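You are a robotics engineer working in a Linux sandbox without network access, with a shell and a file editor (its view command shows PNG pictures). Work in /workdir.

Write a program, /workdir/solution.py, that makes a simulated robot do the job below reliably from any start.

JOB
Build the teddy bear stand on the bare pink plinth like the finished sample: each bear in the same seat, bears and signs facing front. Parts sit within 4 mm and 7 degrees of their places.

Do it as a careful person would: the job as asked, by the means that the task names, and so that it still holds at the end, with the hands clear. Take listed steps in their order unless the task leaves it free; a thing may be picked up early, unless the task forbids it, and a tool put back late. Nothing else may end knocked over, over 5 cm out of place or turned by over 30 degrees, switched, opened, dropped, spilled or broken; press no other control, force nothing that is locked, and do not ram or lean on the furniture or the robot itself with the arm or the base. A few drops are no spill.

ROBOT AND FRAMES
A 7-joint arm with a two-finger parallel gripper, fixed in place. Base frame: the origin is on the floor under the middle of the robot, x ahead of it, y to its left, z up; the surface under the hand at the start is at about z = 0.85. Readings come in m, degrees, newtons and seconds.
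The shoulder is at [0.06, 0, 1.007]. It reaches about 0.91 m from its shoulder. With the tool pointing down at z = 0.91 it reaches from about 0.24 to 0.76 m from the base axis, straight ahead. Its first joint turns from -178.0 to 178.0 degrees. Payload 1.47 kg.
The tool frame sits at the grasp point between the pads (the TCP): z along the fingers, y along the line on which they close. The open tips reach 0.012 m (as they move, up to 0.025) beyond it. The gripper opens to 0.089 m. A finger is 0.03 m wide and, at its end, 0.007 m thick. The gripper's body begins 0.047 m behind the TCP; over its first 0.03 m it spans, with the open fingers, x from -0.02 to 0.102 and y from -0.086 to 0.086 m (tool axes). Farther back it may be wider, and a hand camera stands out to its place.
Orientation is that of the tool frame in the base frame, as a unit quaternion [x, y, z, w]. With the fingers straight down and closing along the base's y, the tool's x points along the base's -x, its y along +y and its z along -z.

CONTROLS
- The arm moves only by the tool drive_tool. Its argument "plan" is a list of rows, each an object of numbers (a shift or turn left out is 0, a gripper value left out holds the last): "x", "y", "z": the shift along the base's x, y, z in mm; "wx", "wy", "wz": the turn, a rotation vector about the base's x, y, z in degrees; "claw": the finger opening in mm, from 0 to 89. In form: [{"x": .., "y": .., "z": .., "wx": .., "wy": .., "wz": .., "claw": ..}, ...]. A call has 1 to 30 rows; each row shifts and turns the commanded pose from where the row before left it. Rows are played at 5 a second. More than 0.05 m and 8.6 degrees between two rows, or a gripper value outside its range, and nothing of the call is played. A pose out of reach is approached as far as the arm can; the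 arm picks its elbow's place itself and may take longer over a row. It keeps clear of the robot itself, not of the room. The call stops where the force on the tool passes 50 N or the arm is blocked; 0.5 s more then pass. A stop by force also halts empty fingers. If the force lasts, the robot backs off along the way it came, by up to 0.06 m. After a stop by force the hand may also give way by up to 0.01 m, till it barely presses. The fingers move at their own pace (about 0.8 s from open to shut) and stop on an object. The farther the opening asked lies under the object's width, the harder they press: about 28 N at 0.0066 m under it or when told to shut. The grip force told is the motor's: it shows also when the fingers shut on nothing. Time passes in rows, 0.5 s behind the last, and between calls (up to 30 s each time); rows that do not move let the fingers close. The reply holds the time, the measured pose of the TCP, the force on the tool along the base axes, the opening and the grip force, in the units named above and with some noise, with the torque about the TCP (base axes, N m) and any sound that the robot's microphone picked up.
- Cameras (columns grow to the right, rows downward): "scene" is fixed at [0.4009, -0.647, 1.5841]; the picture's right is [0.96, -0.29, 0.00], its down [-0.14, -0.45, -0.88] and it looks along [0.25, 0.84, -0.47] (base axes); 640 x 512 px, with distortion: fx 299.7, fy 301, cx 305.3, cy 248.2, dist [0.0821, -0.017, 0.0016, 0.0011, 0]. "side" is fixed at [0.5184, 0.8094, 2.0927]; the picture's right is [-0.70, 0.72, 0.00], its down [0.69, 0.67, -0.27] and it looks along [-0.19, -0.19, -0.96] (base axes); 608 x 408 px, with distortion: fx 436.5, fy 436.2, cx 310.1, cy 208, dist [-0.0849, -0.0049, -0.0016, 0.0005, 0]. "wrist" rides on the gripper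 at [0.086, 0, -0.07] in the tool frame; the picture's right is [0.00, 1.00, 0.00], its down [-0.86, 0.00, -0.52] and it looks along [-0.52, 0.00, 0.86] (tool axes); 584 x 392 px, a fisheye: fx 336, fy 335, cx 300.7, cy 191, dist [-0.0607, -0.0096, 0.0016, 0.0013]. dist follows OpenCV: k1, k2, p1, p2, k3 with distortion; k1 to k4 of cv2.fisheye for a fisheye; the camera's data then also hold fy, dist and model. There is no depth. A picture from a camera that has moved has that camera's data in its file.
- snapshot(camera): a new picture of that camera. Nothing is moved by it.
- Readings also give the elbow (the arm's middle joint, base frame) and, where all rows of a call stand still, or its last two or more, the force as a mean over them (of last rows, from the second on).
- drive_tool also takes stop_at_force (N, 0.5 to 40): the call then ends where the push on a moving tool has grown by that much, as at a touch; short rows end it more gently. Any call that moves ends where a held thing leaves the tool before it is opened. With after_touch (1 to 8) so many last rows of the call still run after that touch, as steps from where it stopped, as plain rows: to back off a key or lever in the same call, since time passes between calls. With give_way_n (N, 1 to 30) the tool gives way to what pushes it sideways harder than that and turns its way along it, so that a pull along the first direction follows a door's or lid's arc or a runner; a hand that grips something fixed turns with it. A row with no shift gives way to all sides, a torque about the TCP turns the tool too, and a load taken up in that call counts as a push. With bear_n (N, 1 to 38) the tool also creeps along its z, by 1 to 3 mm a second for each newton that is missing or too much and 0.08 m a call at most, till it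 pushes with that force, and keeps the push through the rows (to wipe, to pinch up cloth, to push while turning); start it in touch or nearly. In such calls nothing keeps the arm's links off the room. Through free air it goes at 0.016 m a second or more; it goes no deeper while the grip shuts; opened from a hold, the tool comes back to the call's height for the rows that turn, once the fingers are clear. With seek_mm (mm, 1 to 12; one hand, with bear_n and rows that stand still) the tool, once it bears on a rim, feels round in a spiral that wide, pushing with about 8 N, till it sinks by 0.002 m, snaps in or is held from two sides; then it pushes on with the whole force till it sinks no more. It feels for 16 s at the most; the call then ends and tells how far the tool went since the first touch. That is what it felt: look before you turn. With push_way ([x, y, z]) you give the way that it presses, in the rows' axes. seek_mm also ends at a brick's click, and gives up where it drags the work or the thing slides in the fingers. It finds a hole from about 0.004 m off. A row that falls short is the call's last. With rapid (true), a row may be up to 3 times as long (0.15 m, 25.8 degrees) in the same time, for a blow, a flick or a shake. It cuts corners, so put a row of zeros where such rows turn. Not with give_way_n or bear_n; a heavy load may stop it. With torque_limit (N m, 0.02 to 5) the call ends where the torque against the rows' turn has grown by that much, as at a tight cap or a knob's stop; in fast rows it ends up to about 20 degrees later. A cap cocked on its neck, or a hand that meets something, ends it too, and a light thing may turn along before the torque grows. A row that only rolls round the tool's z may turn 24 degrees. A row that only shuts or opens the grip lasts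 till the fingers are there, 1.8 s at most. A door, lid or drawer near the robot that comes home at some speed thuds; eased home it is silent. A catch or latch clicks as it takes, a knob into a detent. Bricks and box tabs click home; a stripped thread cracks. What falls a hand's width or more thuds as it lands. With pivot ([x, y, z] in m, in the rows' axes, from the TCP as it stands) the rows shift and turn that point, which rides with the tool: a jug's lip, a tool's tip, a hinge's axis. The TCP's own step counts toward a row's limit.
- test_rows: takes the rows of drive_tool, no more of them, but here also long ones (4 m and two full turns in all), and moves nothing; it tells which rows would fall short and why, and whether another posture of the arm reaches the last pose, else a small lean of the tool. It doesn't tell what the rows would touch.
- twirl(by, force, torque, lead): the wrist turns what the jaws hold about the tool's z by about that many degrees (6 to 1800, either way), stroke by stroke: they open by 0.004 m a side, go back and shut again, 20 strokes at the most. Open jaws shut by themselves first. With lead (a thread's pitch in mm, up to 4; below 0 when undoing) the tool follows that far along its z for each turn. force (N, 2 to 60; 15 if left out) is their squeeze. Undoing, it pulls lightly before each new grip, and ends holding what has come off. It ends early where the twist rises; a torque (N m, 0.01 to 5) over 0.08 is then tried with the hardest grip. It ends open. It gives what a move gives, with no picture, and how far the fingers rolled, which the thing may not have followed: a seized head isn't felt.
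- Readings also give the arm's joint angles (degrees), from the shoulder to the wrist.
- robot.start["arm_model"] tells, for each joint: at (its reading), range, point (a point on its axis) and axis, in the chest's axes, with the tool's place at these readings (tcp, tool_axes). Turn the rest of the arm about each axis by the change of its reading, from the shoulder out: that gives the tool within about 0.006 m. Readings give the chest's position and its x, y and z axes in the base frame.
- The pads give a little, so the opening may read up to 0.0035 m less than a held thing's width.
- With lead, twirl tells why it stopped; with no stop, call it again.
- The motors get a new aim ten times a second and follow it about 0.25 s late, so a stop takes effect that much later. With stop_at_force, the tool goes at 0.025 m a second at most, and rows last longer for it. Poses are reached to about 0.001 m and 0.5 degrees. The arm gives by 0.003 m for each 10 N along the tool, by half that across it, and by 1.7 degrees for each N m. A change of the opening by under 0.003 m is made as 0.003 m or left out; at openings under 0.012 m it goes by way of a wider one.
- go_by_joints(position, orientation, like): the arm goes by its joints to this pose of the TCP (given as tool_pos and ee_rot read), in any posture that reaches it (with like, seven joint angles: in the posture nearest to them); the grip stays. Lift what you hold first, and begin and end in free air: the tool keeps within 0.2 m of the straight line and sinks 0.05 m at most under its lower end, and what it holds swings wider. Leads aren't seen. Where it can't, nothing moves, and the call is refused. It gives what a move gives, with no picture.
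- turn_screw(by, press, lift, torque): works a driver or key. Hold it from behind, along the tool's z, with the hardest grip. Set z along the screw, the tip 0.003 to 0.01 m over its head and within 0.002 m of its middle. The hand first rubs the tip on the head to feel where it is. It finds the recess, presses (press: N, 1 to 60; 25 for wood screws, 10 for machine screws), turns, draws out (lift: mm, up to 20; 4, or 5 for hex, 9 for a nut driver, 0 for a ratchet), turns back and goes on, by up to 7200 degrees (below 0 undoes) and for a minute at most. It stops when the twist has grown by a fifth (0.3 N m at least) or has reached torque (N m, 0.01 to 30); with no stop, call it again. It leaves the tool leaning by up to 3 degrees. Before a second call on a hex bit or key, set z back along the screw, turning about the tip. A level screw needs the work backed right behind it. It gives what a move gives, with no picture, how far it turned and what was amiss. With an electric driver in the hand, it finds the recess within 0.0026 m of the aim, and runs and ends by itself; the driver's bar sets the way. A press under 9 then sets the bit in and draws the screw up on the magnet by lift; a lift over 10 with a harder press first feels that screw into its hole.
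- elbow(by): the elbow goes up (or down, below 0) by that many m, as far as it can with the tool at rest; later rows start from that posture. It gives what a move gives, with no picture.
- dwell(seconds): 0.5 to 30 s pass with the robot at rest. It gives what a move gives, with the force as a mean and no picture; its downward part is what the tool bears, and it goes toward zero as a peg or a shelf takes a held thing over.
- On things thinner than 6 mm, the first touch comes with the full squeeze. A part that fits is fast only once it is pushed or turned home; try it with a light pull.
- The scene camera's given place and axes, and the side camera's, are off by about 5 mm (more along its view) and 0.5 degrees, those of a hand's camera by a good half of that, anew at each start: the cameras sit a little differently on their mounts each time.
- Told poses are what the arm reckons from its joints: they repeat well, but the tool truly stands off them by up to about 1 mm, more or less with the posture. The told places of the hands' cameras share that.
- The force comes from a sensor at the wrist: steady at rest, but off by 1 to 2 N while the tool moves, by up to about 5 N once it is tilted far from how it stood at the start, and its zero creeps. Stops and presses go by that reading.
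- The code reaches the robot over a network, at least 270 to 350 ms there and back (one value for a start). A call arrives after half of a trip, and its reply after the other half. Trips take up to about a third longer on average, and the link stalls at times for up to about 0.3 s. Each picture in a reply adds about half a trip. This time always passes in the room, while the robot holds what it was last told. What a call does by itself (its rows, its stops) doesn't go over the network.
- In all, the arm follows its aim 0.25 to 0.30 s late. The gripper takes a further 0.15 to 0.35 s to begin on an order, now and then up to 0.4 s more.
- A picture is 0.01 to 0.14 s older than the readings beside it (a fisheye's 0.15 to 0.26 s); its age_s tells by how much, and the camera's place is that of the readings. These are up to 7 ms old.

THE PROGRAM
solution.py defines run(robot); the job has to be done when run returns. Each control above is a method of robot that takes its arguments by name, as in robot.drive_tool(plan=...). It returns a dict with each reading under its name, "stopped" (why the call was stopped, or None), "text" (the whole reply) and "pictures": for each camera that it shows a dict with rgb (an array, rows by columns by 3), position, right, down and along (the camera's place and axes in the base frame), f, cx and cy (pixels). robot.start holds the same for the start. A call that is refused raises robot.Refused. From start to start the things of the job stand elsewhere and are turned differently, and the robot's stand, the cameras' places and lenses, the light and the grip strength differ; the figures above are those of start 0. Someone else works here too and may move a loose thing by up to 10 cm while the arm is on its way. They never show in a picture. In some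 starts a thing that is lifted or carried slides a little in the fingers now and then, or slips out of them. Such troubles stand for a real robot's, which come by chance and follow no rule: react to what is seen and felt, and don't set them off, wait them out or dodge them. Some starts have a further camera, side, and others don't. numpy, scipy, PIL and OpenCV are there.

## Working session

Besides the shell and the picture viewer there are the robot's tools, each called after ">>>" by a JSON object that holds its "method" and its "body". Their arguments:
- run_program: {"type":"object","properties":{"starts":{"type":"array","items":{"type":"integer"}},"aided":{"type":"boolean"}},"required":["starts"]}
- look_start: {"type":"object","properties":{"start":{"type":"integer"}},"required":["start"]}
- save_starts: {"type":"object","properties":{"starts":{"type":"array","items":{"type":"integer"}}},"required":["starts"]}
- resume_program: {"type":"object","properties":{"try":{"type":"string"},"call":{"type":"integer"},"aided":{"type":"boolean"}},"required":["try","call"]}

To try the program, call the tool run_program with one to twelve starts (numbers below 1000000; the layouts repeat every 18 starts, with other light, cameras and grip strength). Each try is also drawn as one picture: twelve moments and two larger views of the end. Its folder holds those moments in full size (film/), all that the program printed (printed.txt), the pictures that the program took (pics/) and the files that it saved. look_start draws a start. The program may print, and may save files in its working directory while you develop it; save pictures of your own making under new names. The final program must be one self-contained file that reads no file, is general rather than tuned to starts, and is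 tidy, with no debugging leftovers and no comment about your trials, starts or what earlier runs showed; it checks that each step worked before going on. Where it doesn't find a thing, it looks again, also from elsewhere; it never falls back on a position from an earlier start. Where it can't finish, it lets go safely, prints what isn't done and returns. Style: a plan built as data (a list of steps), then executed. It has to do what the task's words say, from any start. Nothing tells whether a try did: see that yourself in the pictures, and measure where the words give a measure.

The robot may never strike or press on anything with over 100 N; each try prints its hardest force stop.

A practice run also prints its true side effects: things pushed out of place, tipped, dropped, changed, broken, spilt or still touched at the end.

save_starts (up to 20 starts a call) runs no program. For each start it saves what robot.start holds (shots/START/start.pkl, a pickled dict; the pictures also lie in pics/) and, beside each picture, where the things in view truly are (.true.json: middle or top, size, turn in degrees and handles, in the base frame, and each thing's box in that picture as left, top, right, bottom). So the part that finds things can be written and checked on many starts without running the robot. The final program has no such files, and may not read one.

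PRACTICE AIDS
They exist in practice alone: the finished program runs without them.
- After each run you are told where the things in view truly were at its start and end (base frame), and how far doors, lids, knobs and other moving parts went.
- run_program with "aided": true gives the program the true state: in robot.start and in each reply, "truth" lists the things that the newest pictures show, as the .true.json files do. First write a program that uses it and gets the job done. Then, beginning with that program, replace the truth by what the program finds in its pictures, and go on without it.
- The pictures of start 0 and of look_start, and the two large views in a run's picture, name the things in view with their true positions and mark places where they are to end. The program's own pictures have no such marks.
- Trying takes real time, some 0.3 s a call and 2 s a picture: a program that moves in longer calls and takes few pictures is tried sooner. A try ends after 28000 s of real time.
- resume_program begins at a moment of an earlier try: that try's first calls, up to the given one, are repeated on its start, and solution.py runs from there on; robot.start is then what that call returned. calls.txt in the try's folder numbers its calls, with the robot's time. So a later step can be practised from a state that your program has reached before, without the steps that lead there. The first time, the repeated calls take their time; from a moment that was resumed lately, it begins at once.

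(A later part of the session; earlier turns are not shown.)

View /tmp/m.png

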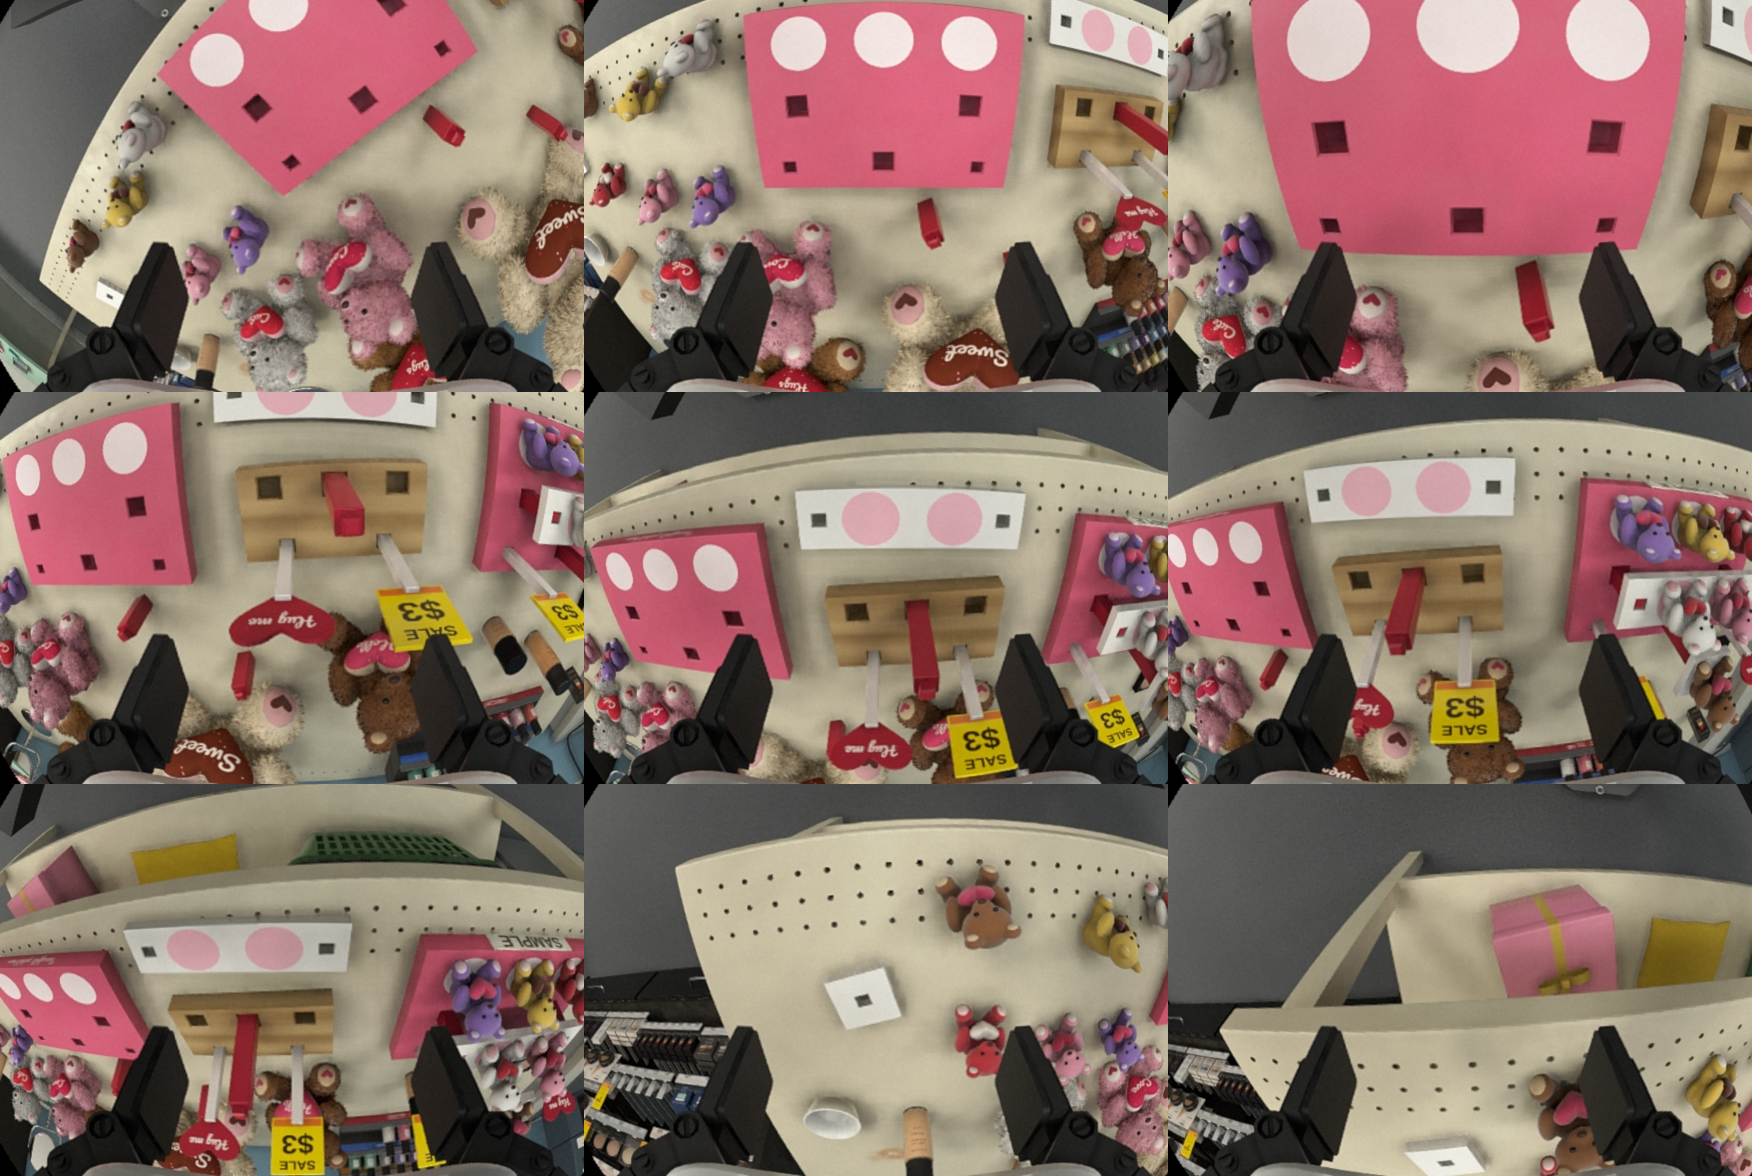

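View /workdir/runs/002_start7/pics/000_side.png

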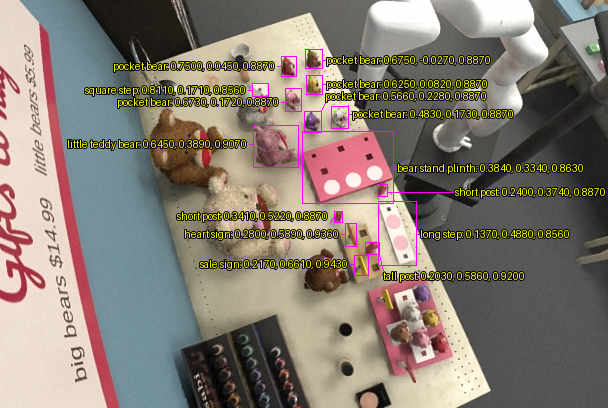

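```bash
mkdir -p /workdir/dev; cd /workdir; cat > dev/base.py <<'E'
import numpy as np, pickle, json, time
import cv2
from scipy.spatial.transform import Rotation

def rot(v):
    return cv2.Rodrigues(np.asarray(v,float))[0]
def rotvec(R):
    return Rotation.from_matrix(R).as_rotvec()
def rx(a): return rot([np.radians(a),0,0])
def ry(a): return rot([0,np.radians(a),0])
def rz(a): return rot([0,0,np.radians(a)])
def frame(R=np.eye(3),p=(0,0,0)):
    T=np.eye(4);T[:3,:3]=R;T[:3,3]=p;return T
def inv(T): return frame(T[:3,:3].T,-T[:3,:3].T@T[:3,3])
def hand_pose(p,yaw,lean=0):
    "yaw: side on which the camera is; lean: fingers point to that side"
    return frame(rz(yaw)@ry(-lean)@rx(180),p)
def tool_of(r): return frame(Rotation.from_quat(r['ee_rot']).as_matrix(),r['tool_pos'])

class Arm:
    def __init__(s,start):
        m=start['arm_model']; C=np.array(start['chest axes']).T; c=np.array(start['chest position'])
        s.at=np.radians(m['at']); s.lim=np.radians(m['range'])
        s.pt=np.array(m['point'])@C.T+c; s.ax=np.array(m['axis'])@C.T; s.ax/=np.linalg.norm(s.ax,axis=1)[:,None]
        s.tcp=frame(Rotation.from_matrix(C@np.array(m['tool_axes']).T).as_matrix(),C@m['tcp']+c)
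    def fk(s,q):
        R=np.eye(3);t=np.zeros(3);P=[];A=[]
        for p,a,d in zip(s.pt,s.ax,q-s.at):
            P.append(R@p+t);A.append(R@a)
            Q=rot(a*d); t=t+R@(p-Q@p); R=R@Q
        T=frame(R,t)@s.tcp
        P=np.array(P);A=np.array(A)
        return T,np.vstack([np.cross(A,T[:3,3]-P).T,A.T*0.3])
    def ik(s,T,q=None):
        if q is None:
            az=np.arctan2(T[1,3]-s.pt[0,1],T[0,3]-s.pt[0,0])
            yaw=np.arctan2(-T[0,1],T[1,1])+np.pi
            q=np.array([az,0.3,0,1.4,0,1.4,(az-yaw+np.pi)%(2*np.pi)-np.pi])
        for i in range(60):
            F,J=s.fk(q)
            e=np.r_[T[:3,3]-F[:3,3],0.3*rotvec(T[:3,:3]@F[:3,:3].T)]
            Ji=J.T@np.linalg.inv(J@J.T+1e-4*np.eye(6))
            n=np.zeros(7);n[2]=-0.5*q[2]
            d=Ji@e+(n-np.linalg.pinv(J)@J@n)
            q=np.clip(q+d*min(1,0.4/np.abs(d).max()),s.lim[:,0],s.lim[:,1])
            if np.abs(d).max()<1e-3: break
        return q,np.linalg.norm(e)

class Dev:
    def __init__(s,robot):
        s.robot=robot; s.r=robot.start; s.arm=Arm(robot.start); s.log=[]; s.truth=robot.start.get('truth')
    @property
    def T(s): return tool_of(s.r)
    def move(s,T,step=0.04,turn=8,claw=None,quiet=True,still=0,**kw):
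        C=s.T; d=T[:3,3]-C[:3,3]; w=np.degrees(rotvec(T[:3,:3]@C[:3,:3].T))
        n=min(30-still,max(1,int(np.ceil(max(np.linalg.norm(d)/step,np.linalg.norm(w)/turn)))))
        row=dict(x=d[0]*1000/n,y=d[1]*1000/n,z=d[2]*1000/n,wx=w[0]/n,wy=w[1]/n,wz=w[2]/n)
        if claw is not None: row['claw']=claw
        s.r=s.robot.drive_tool(plan=[row]*n+[{'x':0}]*still,**kw)
        e=s.T[:3,3]-T[:3,3]
        if not quiet or np.linalg.norm(e)>0.002 or s.r['stopped']: print('move err',np.round(e*1000,1),np.round(np.degrees(rotvec(s.T[:3,:3]@T[:3,:3].T)),2),s.r['joint angles'],s.r['stopped'],s.r['ft_force'],s.r['opening'])
        return s.r
    def go(s,T):
        q,e=s.arm.ik(T)
        if e>0.002: print('no ik',e,T[:3,3]); return None
        try:
            s.r=s.robot.go_by_joints(position=list(T[:3,3]),orientation=list(Rotation.from_matrix(T[:3,:3]).as_quat()),like=list(np.degrees(q)))
        except s.robot.Refused as ex:
            print('refused',ex); return None
        print('go',np.round(np.degrees(q)),s.r['joint angles'],np.round((s.T[:3,3]-T[:3,3])*1000,1),s.r['stopped'],s.r['clock'])
        return s.r
    def claw(s,w,n=1):
        s.r=s.robot.drive_tool(plan=[{'claw':w}]*n); return s.r
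    def snap(s,tag='',cam='wrist'):
        r=s.robot.snapshot(camera=cam); r['tag']=tag; r['last']={k:v for k,v in s.r.items() if k not in('pictures','truth')}; s.log.append(r); s.truth=r.get('truth'); return r
    def save(s): pickle.dump(s.log,open('log.pkl','wb'))
def cam_pose(target,dist,yaw,lean):
    "tool pose with the camera axis through the target"
    T=hand_pose((0,0,0),yaw,lean)
    T[:3,3]=np.array(target)-T[:3,:3]@(np.array([0.086,0,-0.07])+dist*np.array([-0.45,0,0.893]))
    return T
E
cat > dev/mk.sh <<'E'
#!/bin/bash
cat /workdir/dev/base.py /workdir/dev/$1 > /workdir/solution.py
E
chmod +x dev/mk.sh
cat > dev/e1.py <<'E'
def run(robot):
    d=Dev(robot)
    T={t['name']:t for t in d.truth}
    pl=np.array(T['bear stand plinth']['centre']); yaw=T['bear stand plinth']['yaw']
    u=rz(yaw)[:,0]; v=rz(yaw)[:,1]; z=np.array([0,0,1.])
    def look(t,dist,dy,lean,tag):
        az=np.degrees(np.arctan2(t[1],t[0]-0.06))
        P=cam_pose(t,dist,az+dy,lean)
        if d.go(P) is None: return
        d.move(P,still=1)
        r=d.snap(tag)
    for dist,dy,lean in [(0.36,0,30),(0.3,0,0),(0.3,90,10),(0.3,160,0),(0.3,60,30),(0.3,-90,10),(0.3,-160,0),(0.26,0,45),(0.24,0,20)]:
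        look(pl,dist,dy,lean,'plinth')
    print(d.r['text'])
    look(pl,0.42,0,30,'plinth')
    look(pl-0.28*u,0.42,0,35,'holder')
    look(pl-0.28*u,0.36,0,55,'holder')
    look(pl-0.55*u,0.42,0,55,'sample')
    look(pl-0.55*u,0.42,-30,70,'sample')
    look(pl-0.55*u,0.42,0,75,'sample')
    look(pl,0.42,0,30,'plinth')
    look(pl+0.3*u,0.42,0,30,'bears')
    bears=[t for t in robot.start['truth'] if t['name']=='pocket bear']
    c=np.array(bears[0]['centre'])
    for dist,dy,lean in [(0.22,0,30),(0.21,0,55),(0.2,0,0),(0.2,45,0),(0.2,90,0),(0.2,130,0),(0.2,165,0),(0.22,165,-15),(0.22,90,20),(0.2,-45,0),(0.2,-90,0),(0.2,-130,0),(0.2,-165,0),(0.22,-165,-15),(0.22,-20,30)]:
        look(c,dist,dy,lean,'bear')
    d.save()
E
dev/mk.sh e1.py; python3 - <<'E'
import sys; sys.path.insert(0,'/workdir/dev')
from base import *
st=pickle.load(open('/workdir/shots/0/start.pkl','rb'))
a=Arm(st)
print(a.fk(np.radians([57.4, 3.2, 5.5, 89.2, -0.4, 87.6, -158.2]))[0])
print(a.fk(np.radians([111.4, -100.4, -58.2, 117.2, -85.1, 122.9, -174.0]))[0])
t=time.time()
for yaw in (0,50,90,180,220): 
    q,e=a.ik(hand_pose((0.3,0.4,1.0),yaw,20)); print(np.round(np.degrees(q)),e)
print(time.time()-t)
pl=np.array([0.286,0.435,0.863]);u=rz(-49)[:,0]
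for t,dist,dy,lean in [(pl,0.36,0,30),(pl,0.3,0,0),(pl,0.3,90,10),(pl,0.26,0,45),(pl,.24,0,20),(pl-.28*u,.42,0,35),(pl-.28*u,.36,0,55),(pl-.55*u,.42,0,55),(pl-.55*u,.42,-30,70),(pl-.55*u,.42,0,75)]:
    az=np.degrees(np.arctan2(t[1],t[0]-0.06)); P=cam_pose(t,dist,az+dy,lean); q,e=a.ik(P); print(P[:3,3].round(3),np.round(np.degrees(q)),round(e,4))
E
```

```text
[[-7.53407887e-01 -6.57551449e-01  1.62691290e-03  2.85491060e-01]
 [-6.57552913e-01  7.53408149e-01 -5.72493499e-04  4.35327087e-01]
 [-8.49285509e-04 -1.50110244e-03 -9.99998513e-01  1.11310545e+00]
 [ 0.00000000e+00  0.00000000e+00  0.00000000e+00  1.00000000e+00]]
[[-7.54567239e-01 -6.56212540e-01  3.65839751e-03  5.10835782e-01]
 [-6.56222222e-01  7.54561910e-01 -2.95296140e-03 -4.61385441e-02]
 [-8.22717114e-04 -4.62892967e-03 -9.99988948e-01  9.26697716e-01]
 [ 0.00000000e+00  0.00000000e+00  0.00000000e+00  1.00000000e+00]]
[ 67.  -8.   0. 123. -22.  58.  77.] 5.329917243292426e-08
[ 60. -15.   0. 134.  -5.  42.  14.] 9.149726657067615e-08
[ 55. -13.  -0. 131.  16.  47. -44.] 8.188817191420477e-08
[  51.    8.    0.  102.   16.   84. -132.] 1.5511158687243417e-06
[  56.   15.   -0.   92.    5.   93. -165.] 1.9901394149282975e-06
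0.009253501892089844
[0.258 0.382 1.119] [ 63. -32.   0. 133.  -0.  49.   0.] 0.0
[0.309 0.478 1.061] [63. 12.  0. 87.  0. 81.  0.] 0.0
[0.274 0.441 1.066] [ 59.   2.   0.  98.  10.  80. -95.] 0.0
[0.243 0.353 1.   ] [ 63. -41.   0. 168.  -0.   8.   0.] 0.0
[0.273 0.41  1.006] [ 63. -17.   0. 134.  -0.  42.   0.] 0.0
[0.096 0.556 1.172] [ 86. -10.   0. 108.  -0.  46.   0.] 0.0
[0.092 0.484 1.069] [ 86. -26.   0. 153.  -0.  -2.   0.] 0.0001
[-0.045  0.662  1.122] [ 99.   6.  -0. 111.  -0.   7.   0.] 0.0
[-0.165  0.615  1.064] [122.  13.  -0. 107. -89.  49. 113.] 0.0
[-0.033  0.585  1.041] [ 99.   9.   0. 141.   0. -45.  -0.] 0.0
```

```bash
cd /workdir; python3 - <<'E'
s=open('dev/e1.py').read()
s=s.replace("look(pl-0.28*u,0.36,0,55,'holder')","look(pl-0.28*u,0.38,0,50,'holder')").replace("    look(pl-0.55*u,0.42,-30,70,'sample')\n","").replace("look(pl-0.55*u,0.42,0,75,'sample')","look(pl-0.55*u,0.48,0,70,'sample')").replace("(0.26,0,45),","(0.3,0,40),")
open('dev/e1.py','w').write(s)
E
dev/mk.sh e1.py
```

```text
(no output)
```

>>> {"method": "run_program", "body": {"starts": [0], "aided": true}}

```text
start 0: the program ran to its end; ended at 128 s after 93 calls; force stops 0; side effects: none; picture: runs/004_start0/film.png
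truly, at the start (base frame, m): bear stand plinth middle [0.286, 0.435, 0.863], turned -49.0 degrees; short post middle [0.338, 0.719, 0.887], turned 58.0 degrees; short post middle [0.355, 0.565, 0.887], turned 158.0 degrees; tall post middle [0.092, 0.643, 0.92], turned -45.0 degrees; long step middle [0.028, 0.578, 0.856], turned -49.0 degrees; square step middle [0.674, 0.068, 0.856], turned 59.0 degrees; heart sign middle [0.169, 0.651, 0.936], turned -45.0 degrees; sale sign middle [0.101, 0.719, 0.943], turned -45.0 degrees; pocket bear middle [0.538, 0.075, 0.887], turned -31.0 degrees; pocket bear middle [0.572, 0.277, 0.887], turned -25.0 degrees; pocket bear middle [0.367, 0.237, 0.887], turned -29.0 degrees; pocket bear middle [0.627, 0.182, 0.887], turned -53.0 degrees; pocket bear middle [0.454, 0.196, 0.887], turned -79.0 degrees; pocket bear middle [0.507, 0.349, 0.887], turned -26.0 degrees; little teddy bear middle [0.539, 0.495, 0.907]; little teddy bear middle [0.671, 0.378, 0.907]
truly, at the end (base frame, m): bear stand plinth middle [0.286, 0.435, 0.863], turned -49.0 degrees; short post middle [0.338, 0.719, 0.887], turned 58.0 degrees; short post middle [0.355, 0.565, 0.887], turned 158.0 degrees; tall post middle [0.092, 0.643, 0.92], turned -45.0 degrees; long step middle [0.028, 0.578, 0.856], turned -49.0 degrees; square step middle [0.674, 0.068, 0.856], turned 59.0 degrees; heart sign middle [0.169, 0.651, 0.936], turned -45.0 degrees; sale sign middle [0.101, 0.719, 0.943], turned -45.0 degrees; pocket bear middle [0.538, 0.075, 0.887], turned -31.0 degrees; pocket bear middle [0.572, 0.277, 0.887], turned -25.0 degrees; pocket bear middle [0.367, 0.237, 0.887], turned -29.0 degrees; pocket bear middle [0.627, 0.182, 0.887], turned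 -53.0 degrees; pocket bear middle [0.454, 0.196, 0.887], turned -79.0 degrees; pocket bear middle [0.507, 0.349, 0.887], turned -26.0 degrees; tester cap middle [0.785, 0.247, 0.951], turned -45.0 degrees; foundation tester bottle middle [0.785, 0.247, 0.897], turned -45.0 degrees
st axes: [[1.0, 0.0, 0.0], [0.0, 1.0, 0.0], [0.0, 0.0, 1.0]]
go [ 63. -31.   0. 123.  -0.  59.   0.] [64.0, -31.1, -1.1, 122.4, -0.8, 58.7, 0.7] [-0.3 -0.   0.5] None 43.5
go [ 86. -10.   0. 108.  -0.  46.   0.] [82.9, -9.7, 2.9, 108.4, 0.7, 46.2, -0.7] [ 1.4 -0.5 -0.4] None 47.6
go [ 86. -26.   0. 144.  -0.  12.   0.] [85.2, -26.1, 1.2, 144.0, 1.5, 11.8, -1.1] [-0.3 -0.6  0.3] None 52.0
go [ 99.   6.  -0. 111.  -0.   7.   0.] [96.1, 6.4, 2.7, 111.3, -2.8, 7.3, 2.5] [0.5 0.3 0.3] None 55.5
go [ 99.  -8.   0. 142.   0. -24.  -0.] [95.2, -8.2, 3.4, 142.3, -1.2, -24.1, 1.2] [ 0.4 -0.1  0.2] None 58.9
go [ 63. -31.   0. 123.  -0.  59.   0.] [64.8, -31.2, -1.7, 122.6, -1.5, 58.6, 1.0] [ 0.4 -0.4  0. ] None 63.6
go [ 26. -35.   0. 125.  -0.  60.   0.] [25.9, -34.6, 0.0, 124.7, 0.6, 60.1, -0.8] [ 0.4 -0.8 -0.4] None 67.2
go [  9. -28.   0. 149.  -0.  29.   0.] [9.0, -27.6, -0.1, 148.8, -0.1, 29.1, -0.1] [ 0.3 -0.3 -0. ] None 70.7
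go [  9. -31.   0. 178.  -0. -22.   0.] [8.7, -30.9, 0.2, 177.8, -0.1, -21.8, 0.3] [-0.  -0.2 -0.5] None 74.6
go [  9.   2.   0. 109.   0.  68.   0.] [9.9, 2.4, -1.1, 109.4, 0.2, 68.2, -0.1] [ 0.2  0.2 -0.1] None 79.2
go [  9.   2.   0. 110.   0.  68. -45.] [9.2, 2.2, 0.1, 109.6, 0.1, 68.2, -44.6] [-0.4  0.4  0. ] None 82.9
go [  9.   2.  -0. 110.   0.  68. -90.] [8.4, 1.8, 1.0, 110.1, 0.1, 68.2, -89.8] [ 0.3  0.1 -0.2] None 86.6
go [   9.    1.   -0.  111.    0.   68. -130.] [7.7, 1.3, 1.5, 110.7, 0.0, 68.2, -129.6] [0.  0.3 0. ] None 90.2
go [   9.    1.   -0.  111.    0.   68. -165.] [7.2, 1.0, 1.8, 111.0, 0.0, 67.9, -164.9] [ 0.5 -0.3 -0.2] None 93.8
go [  12.  -17.    0.  133.   -6.   51. -158.] [13.0, -17.4, -0.4, 132.7, -6.6, 50.5, -157.7] [-0.2  0.2  0.5] None 97.1
go [  -4.    4.   -0.  106.   20.   75. -109.] [4.1, 4.4, -8.2, 105.6, 20.7, 75.8, -108.9] [ 0.2 -0.1  0.4] None 101.1
go [  9.   2.   0. 110.   0.  68.  45.] [13.7, 2.4, -5.1, 109.4, 0.1, 68.3, 44.5] [ 0.1  0.1 -0.4] None 106.9
go [  8.   2.   0. 110.   0.  68.  90.] [13.9, 1.7, -5.5, 110.2, 0.0, 68.0, 89.5] [0.2 0.2 0. ] None 110.7
go [  9.   1.  -0. 111.   0.  68. 130.] [14.2, 1.3, -5.6, 110.6, 0.0, 68.0, 129.6] [0.8 0.3 0.2] None 114.3
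go [  9.   1.  -0. 111.   0.  68. 165.] [14.4, 1.1, -5.5, 110.9, -0.1, 68.0, 164.9] [ 0.4  0.5 -0.1] None 117.8
go [  6. -17.  -0. 133.   6.  51. 158.] [7.1, -17.2, -1.6, 132.5, 5.5, 50.6, 158.7] [0.5 0.1 0.2] None 121.0
go [ 15. -25.   0. 146. -23.  35.  42.] [16.3, -25.0, -1.0, 145.2, -23.9, 35.1, 43.2] [ 0.4 -0.1 -0.1] None 126.1
```

```bash
cd /workdir; cat > dev/mont.py <<'E'
import sys,pickle,cv2,numpy as np
run,a,b=sys.argv[1],int(sys.argv[2]),int(sys.argv[3])
L=pickle.load(open(run+'/log.pkl','rb'))[a:b]
ims=[]
for i,r in enumerate(L):
    im=list(r['pictures'].values())[0]['rgb'][:,:,::-1].copy()
    im=cv2.resize(im,(584,392))
    cv2.putText(im,f"{a+i} {r['tag']}",(5,20),0,0.6,(0,255,255),2); ims.append(im)
n=3
while len(ims)%n: ims.append(ims[0]*0)
cv2.imwrite('/tmp/m.png',np.vstack([np.hstack(ims[i:i+n]) for i in range(0,len(ims),n)]))
E
ls runs
```

```text
002_start7
003_start0
004_start0
```

```bash
cd /workdir; head -40 runs/004_start0/printed.txt; python3 dev/mont.py runs/004_start0 0 15; cp /tmp/m.png /tmp/m1.png;  python3 dev/mont.py runs/004_start0 15 31
```

```text
go [ 63. -32.   0. 133.  -0.  49.   0.] [61.0, -31.9, 1.3, 132.9, 1.0, 49.0, -0.7] [-0.2 -0.  -0.7] None 3.3
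go [63. 12.  0. 87.  0. 81.  0.] [60.0, 12.0, 2.8, 86.6, -0.4, 81.2, 0.3] [ 0.1 -0.2  0.3] None 7.1
go [ 59.   2.   0.  98.  10.  80. -95.] [51.1, 2.3, 8.5, 98.3, 9.8, 80.1, -94.9] [ 0.5 -0.3  0.1] None 11.8
go [  65.   -7.   -0.  109.    0.   78. -158.] [62.2, -6.9, 2.3, 109.1, 0.2, 77.7, -158.4] [0.2 0.1 0.1] None 15.9
go [ 43.  -9.  -0. 117.  32.  69. -90.] [43.1, -9.3, 0.0, 117.4, 31.7, 69.0, -90.2] [-0.  -0.2 -0.4] None 20.1
go [ 66.   2.  -0.  98. -10.  80.  95.] [47.1, 2.3, 18.9, 98.6, -10.6, 80.0, 95.4] [-0.1 -0.3 -0.5] None 26.6
go [ 60.  -7.  -0. 109.   0.  78. 158.] [57.4, -6.8, 2.8, 109.0, 0.2, 77.9, 157.6] [ 0.1 -0.2  0.2] None 30.7
go [ 63. -43.   0. 157.  -0.  25.   0.] [62.1, -42.7, 0.4, 157.2, 0.9, 25.5, -0.9] [ 0.4 -0.1  0.7] None 36.6
go [ 63. -17.   0. 134.  -0.  42.   0.] [61.2, -16.4, 1.3, 134.1, 0.5, 42.6, -0.5] [ 0.5  0.2 -0.5] None 40.0
clock: 41.3
tool_pos: [0.272, 0.4096, 1.007]
ee_rot: [0.841, 0.511, 0.151, -0.092]
ft_force: [0.0, 0.2, 0.6]
torque: [-0.06, 0.0, 0.0]
opening: 0.0889
grasp_force: 0.1
joint angles: [61.2, -16.9, 1.3, 134.6, 0.6, 42.0, -0.4]
elbow: [0.042, -0.0299, 1.3029]
joints allow a turn about the tool's z of: [200.0, -220.0]
chest position: [0.0001, -0.0, 1.0071]
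chest axes: [[1.0, 0.0, 0.0], [0.0, 1.0, 0.0], [0.0, 0.0, 1.0]]
go [ 63. -31.   0. 123.  -0.  59.   0.] [64.0, -31.1, -1.1, 122.4, -0.8, 58.7, 0.7] [-0.3 -0.   0.5] None 43.5
go [ 86. -10.   0. 108.  -0.  46.   0.] [82.9, -9.7, 2.9, 108.4, 0.7, 46.2, -0.7] [ 1.4 -0.5 -0.4] None 47.6
go [ 86. -26.   0. 144.  -0.  12.   0.] [85.2, -26.1, 1.2, 144.0, 1.5, 11.8, -1.1] [-0.3 -0.6  0.3] None 52.0
go [ 99.   6.  -0. 111.  -0.   7.   0.] [96.1, 6.4, 2.7, 111.3, -2.8, 7.3, 2.5] [0.5 0.3 0.3] None 55.5
go [ 99.  -8.   0. 142.   0. -24.  -0.] [95.2, -8.2, 3.4, 142.3, -1.2, -24.1, 1.2] [ 0.4 -0.1  0.2] None 58.9
go [ 63. -31.   0. 123.  -0.  59.   0.] [64.8, -31.2, -1.7, 122.6, -1.5, 58.6, 1.0] [ 0.4 -0.4  0. ] None 63.6
go [ 26. -35.   0. 125.  -0.  60.   0.] [25.9, -34.6, 0.0, 124.7, 0.6, 60.1, -0.8] [ 0.4 -0.8 -0.4] None 67.2
go [  9. -28.   0. 149.  -0.  29.   0.] [9.0, -27.6, -0.1, 148.8, -0.1, 29.1, -0.1] [ 0.3 -0.3 -0. ] None 70.7
go [  9. -31.   0. 178.  -0. -22.   0.] [8.7, -30.9, 0.2, 177.8, -0.1, -21.8, 0.3] [-0.  -0.2 -0.5] None 74.6
go [  9.   2.   0. 109.   0.  68.   0.] [9.9, 2.4, -1.1, 109.4, 0.2, 68.2, -0.1] [ 0.2  0.2 -0.1] None 79.2
go [  9.   2.   0. 110.   0.  68. -45.] [9.2, 2.2, 0.1, 109.6, 0.1, 68.2, -44.6] [-0.4  0.4  0. ] None 82.9
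go [  9.   2.  -0. 110.   0.  68. -90.] [8.4, 1.8, 1.0, 110.1, 0.1, 68.2, -89.8] [ 0.3  0.1 -0.2] None 86.6
go [   9.    1.   -0.  111.    0.   68. -130.] [7.7, 1.3, 1.5, 110.7, 0.0, 68.2, -129.6] [0.  0.3 0. ] None 90.2
go [   9.    1.   -0.  111.    0.   68. -165.] [7.2, 1.0, 1.8, 111.0, 0.0, 67.9, -164.9] [ 0.5 -0.3 -0.2] None 93.8
go [  12.  -17.    0.  133.   -6.   51. -158.] [13.0, -17.4, -0.4, 132.7, -6.6, 50.5, -157.7] [-0.2  0.2  0.5] None 97.1
go [  -4.    4.   -0.  106.   20.   75. -109.] [4.1, 4.4, -8.2, 105.6, 20.7, 75.8, -108.9] [ 0.2 -0.1  0.4] None 101.1
go [  9.   2.   0. 110.   0.  68.  45.] [13.7, 2.4, -5.1, 109.4, 0.1, 68.3, 44.5] [ 0.1  0.1 -0.4] None 106.9
go [  8.   2.   0. 110.   0.  68.  90.] [13.9, 1.7, -5.5, 110.2, 0.0, 68.0, 89.5] [0.2 0.2 0. ] None 110.7
go [  9.   1.  -0. 111.   0.  68. 130.] [14.2, 1.3, -5.6, 110.6, 0.0, 68.0, 129.6] [0.8 0.3 0.2] None 114.3
```

View /tmp/m1.png

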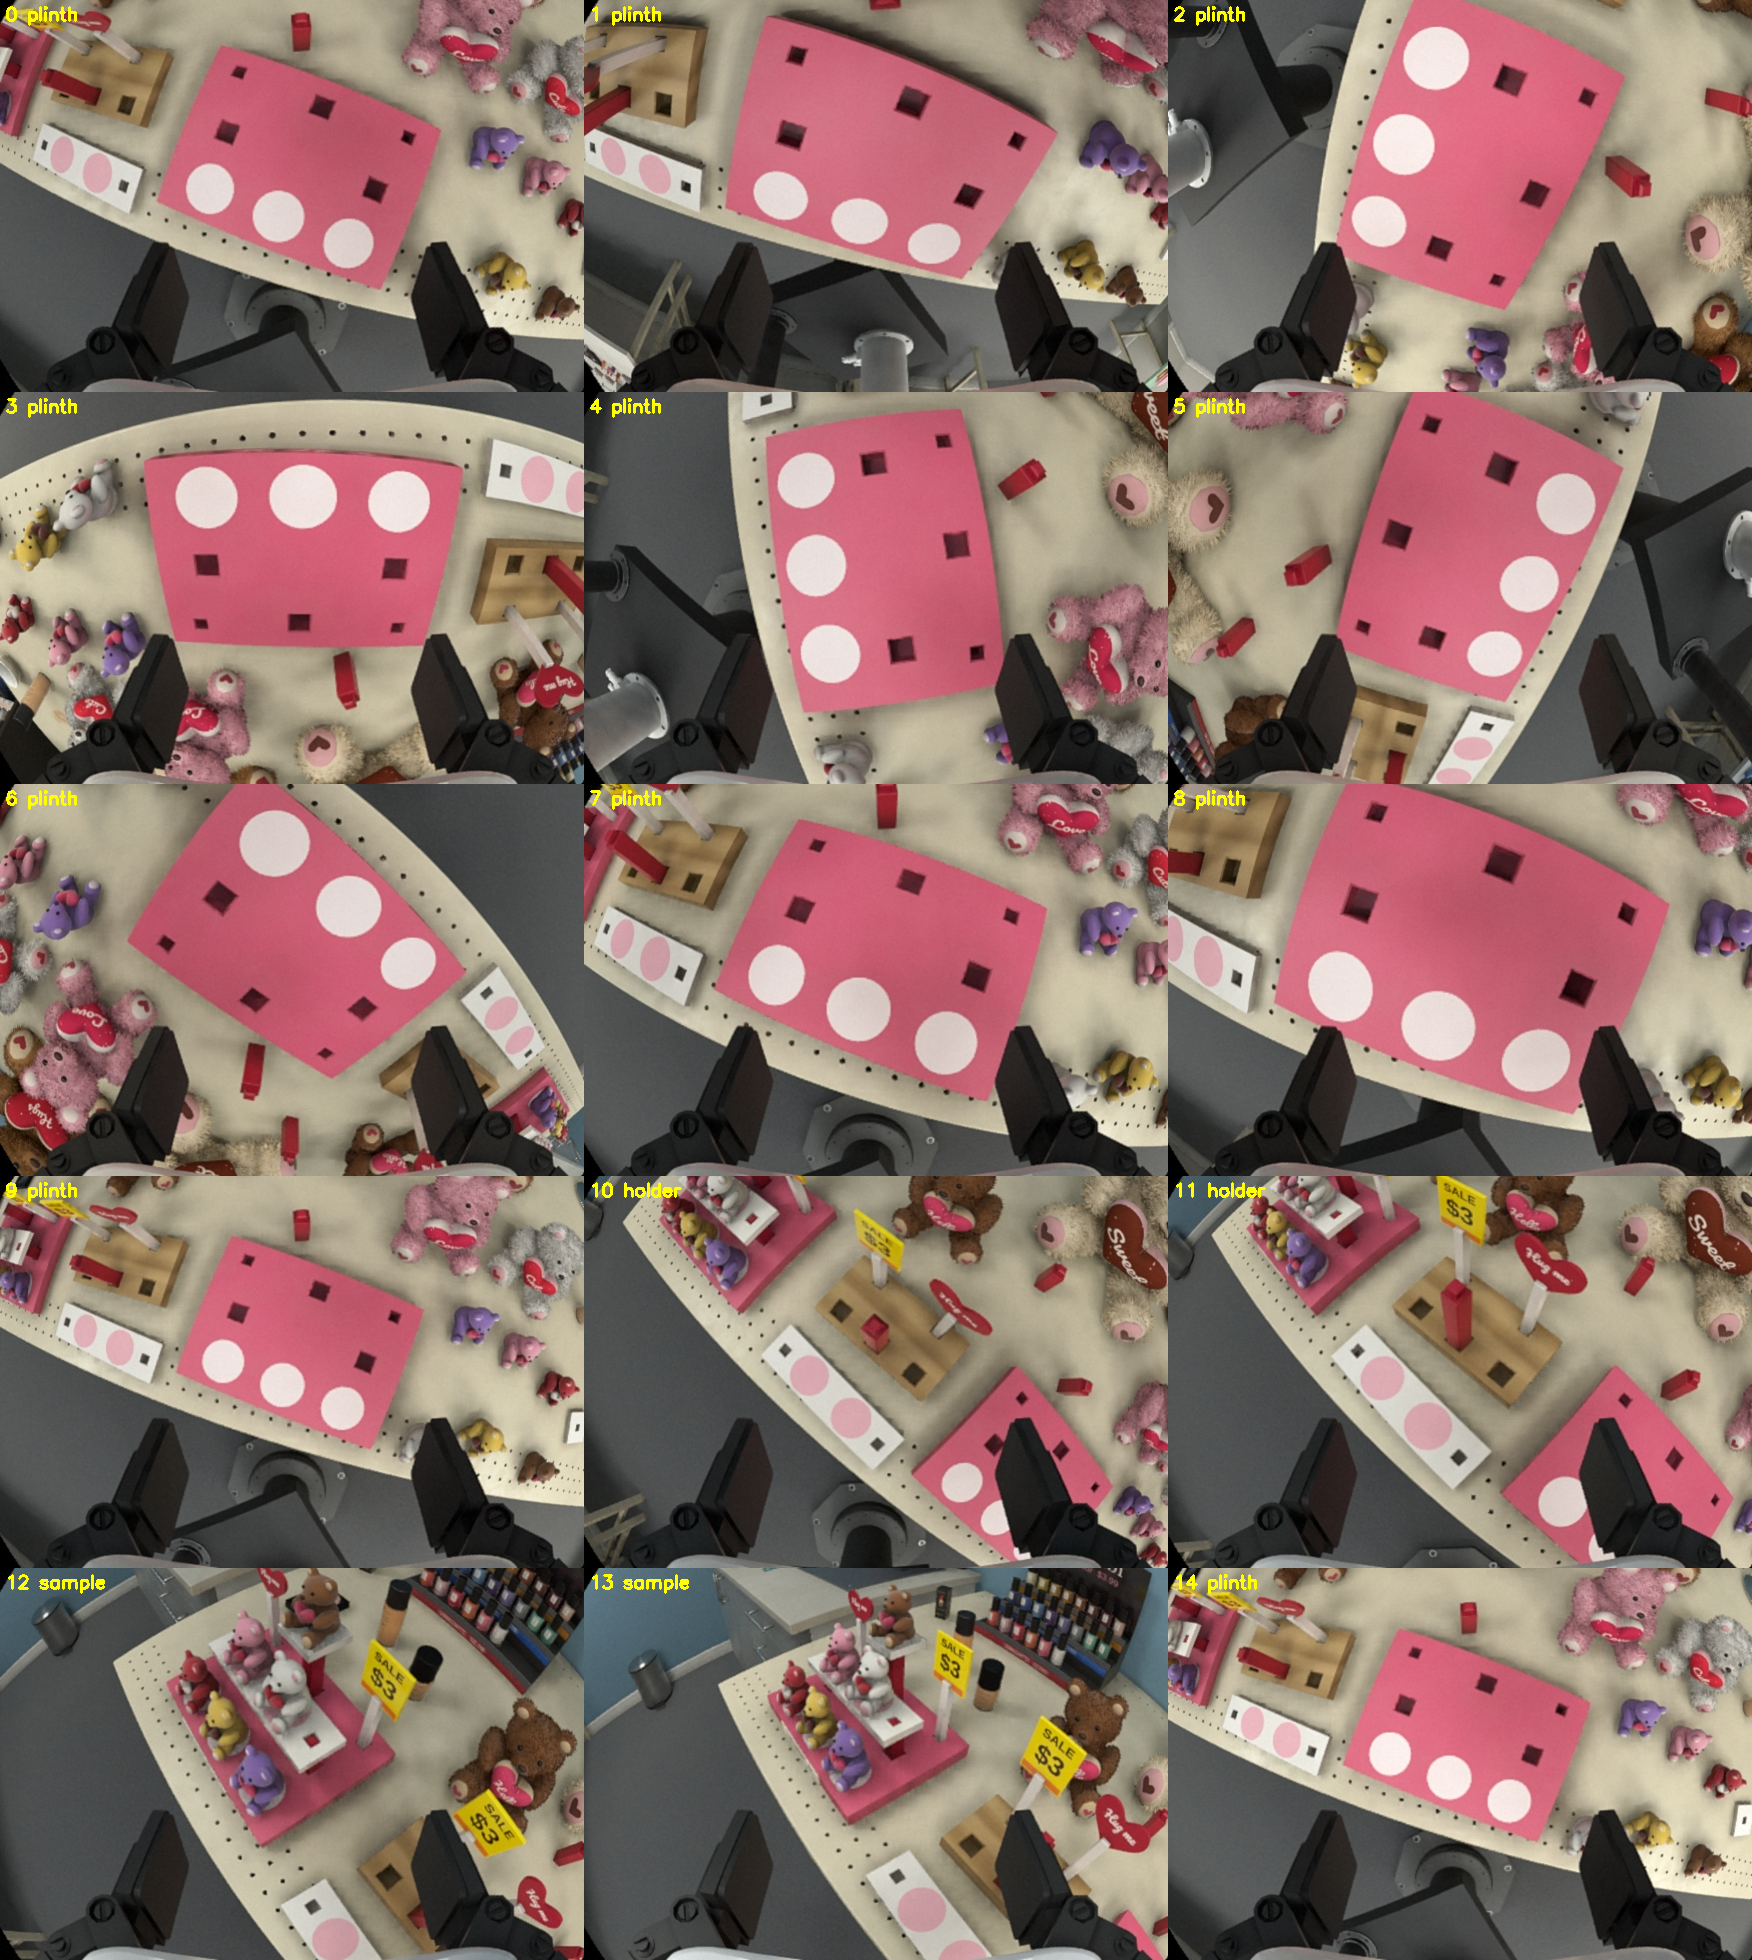

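```bash
cd /workdir; python3 - <<'E'
import pickle,cv2,numpy as np
L=pickle.load(open('runs/004_start0/log.pkl','rb'))
ims=[]
for r in L[16:31]:
    im=r['pictures']['wrist']['rgb'][:,:,::-1]
    ims.append(cv2.resize(im[70:240,215:385],None,fx=2,fy=2,interpolation=cv2.INTER_CUBIC))
cv2.imwrite('/tmp/m.png',np.vstack([np.hstack(ims[i:i+5]) for i in range(0,15,5)]))
cv2.imwrite('/tmp/m1.png',np.vstack([cv2.resize(L[15]['pictures']['wrist']['rgb'][:300,:,::-1],None,fx=2,fy=2,interpolation=cv2.INTER_CUBIC),cv2.resize(L[11]['pictures']['wrist']['rgb'][:300,150:442,::-1],None,fx=4,fy=4,interpolation=cv2.INTER_CUBIC)[:800]]))
E
```

```text
(no output)
```

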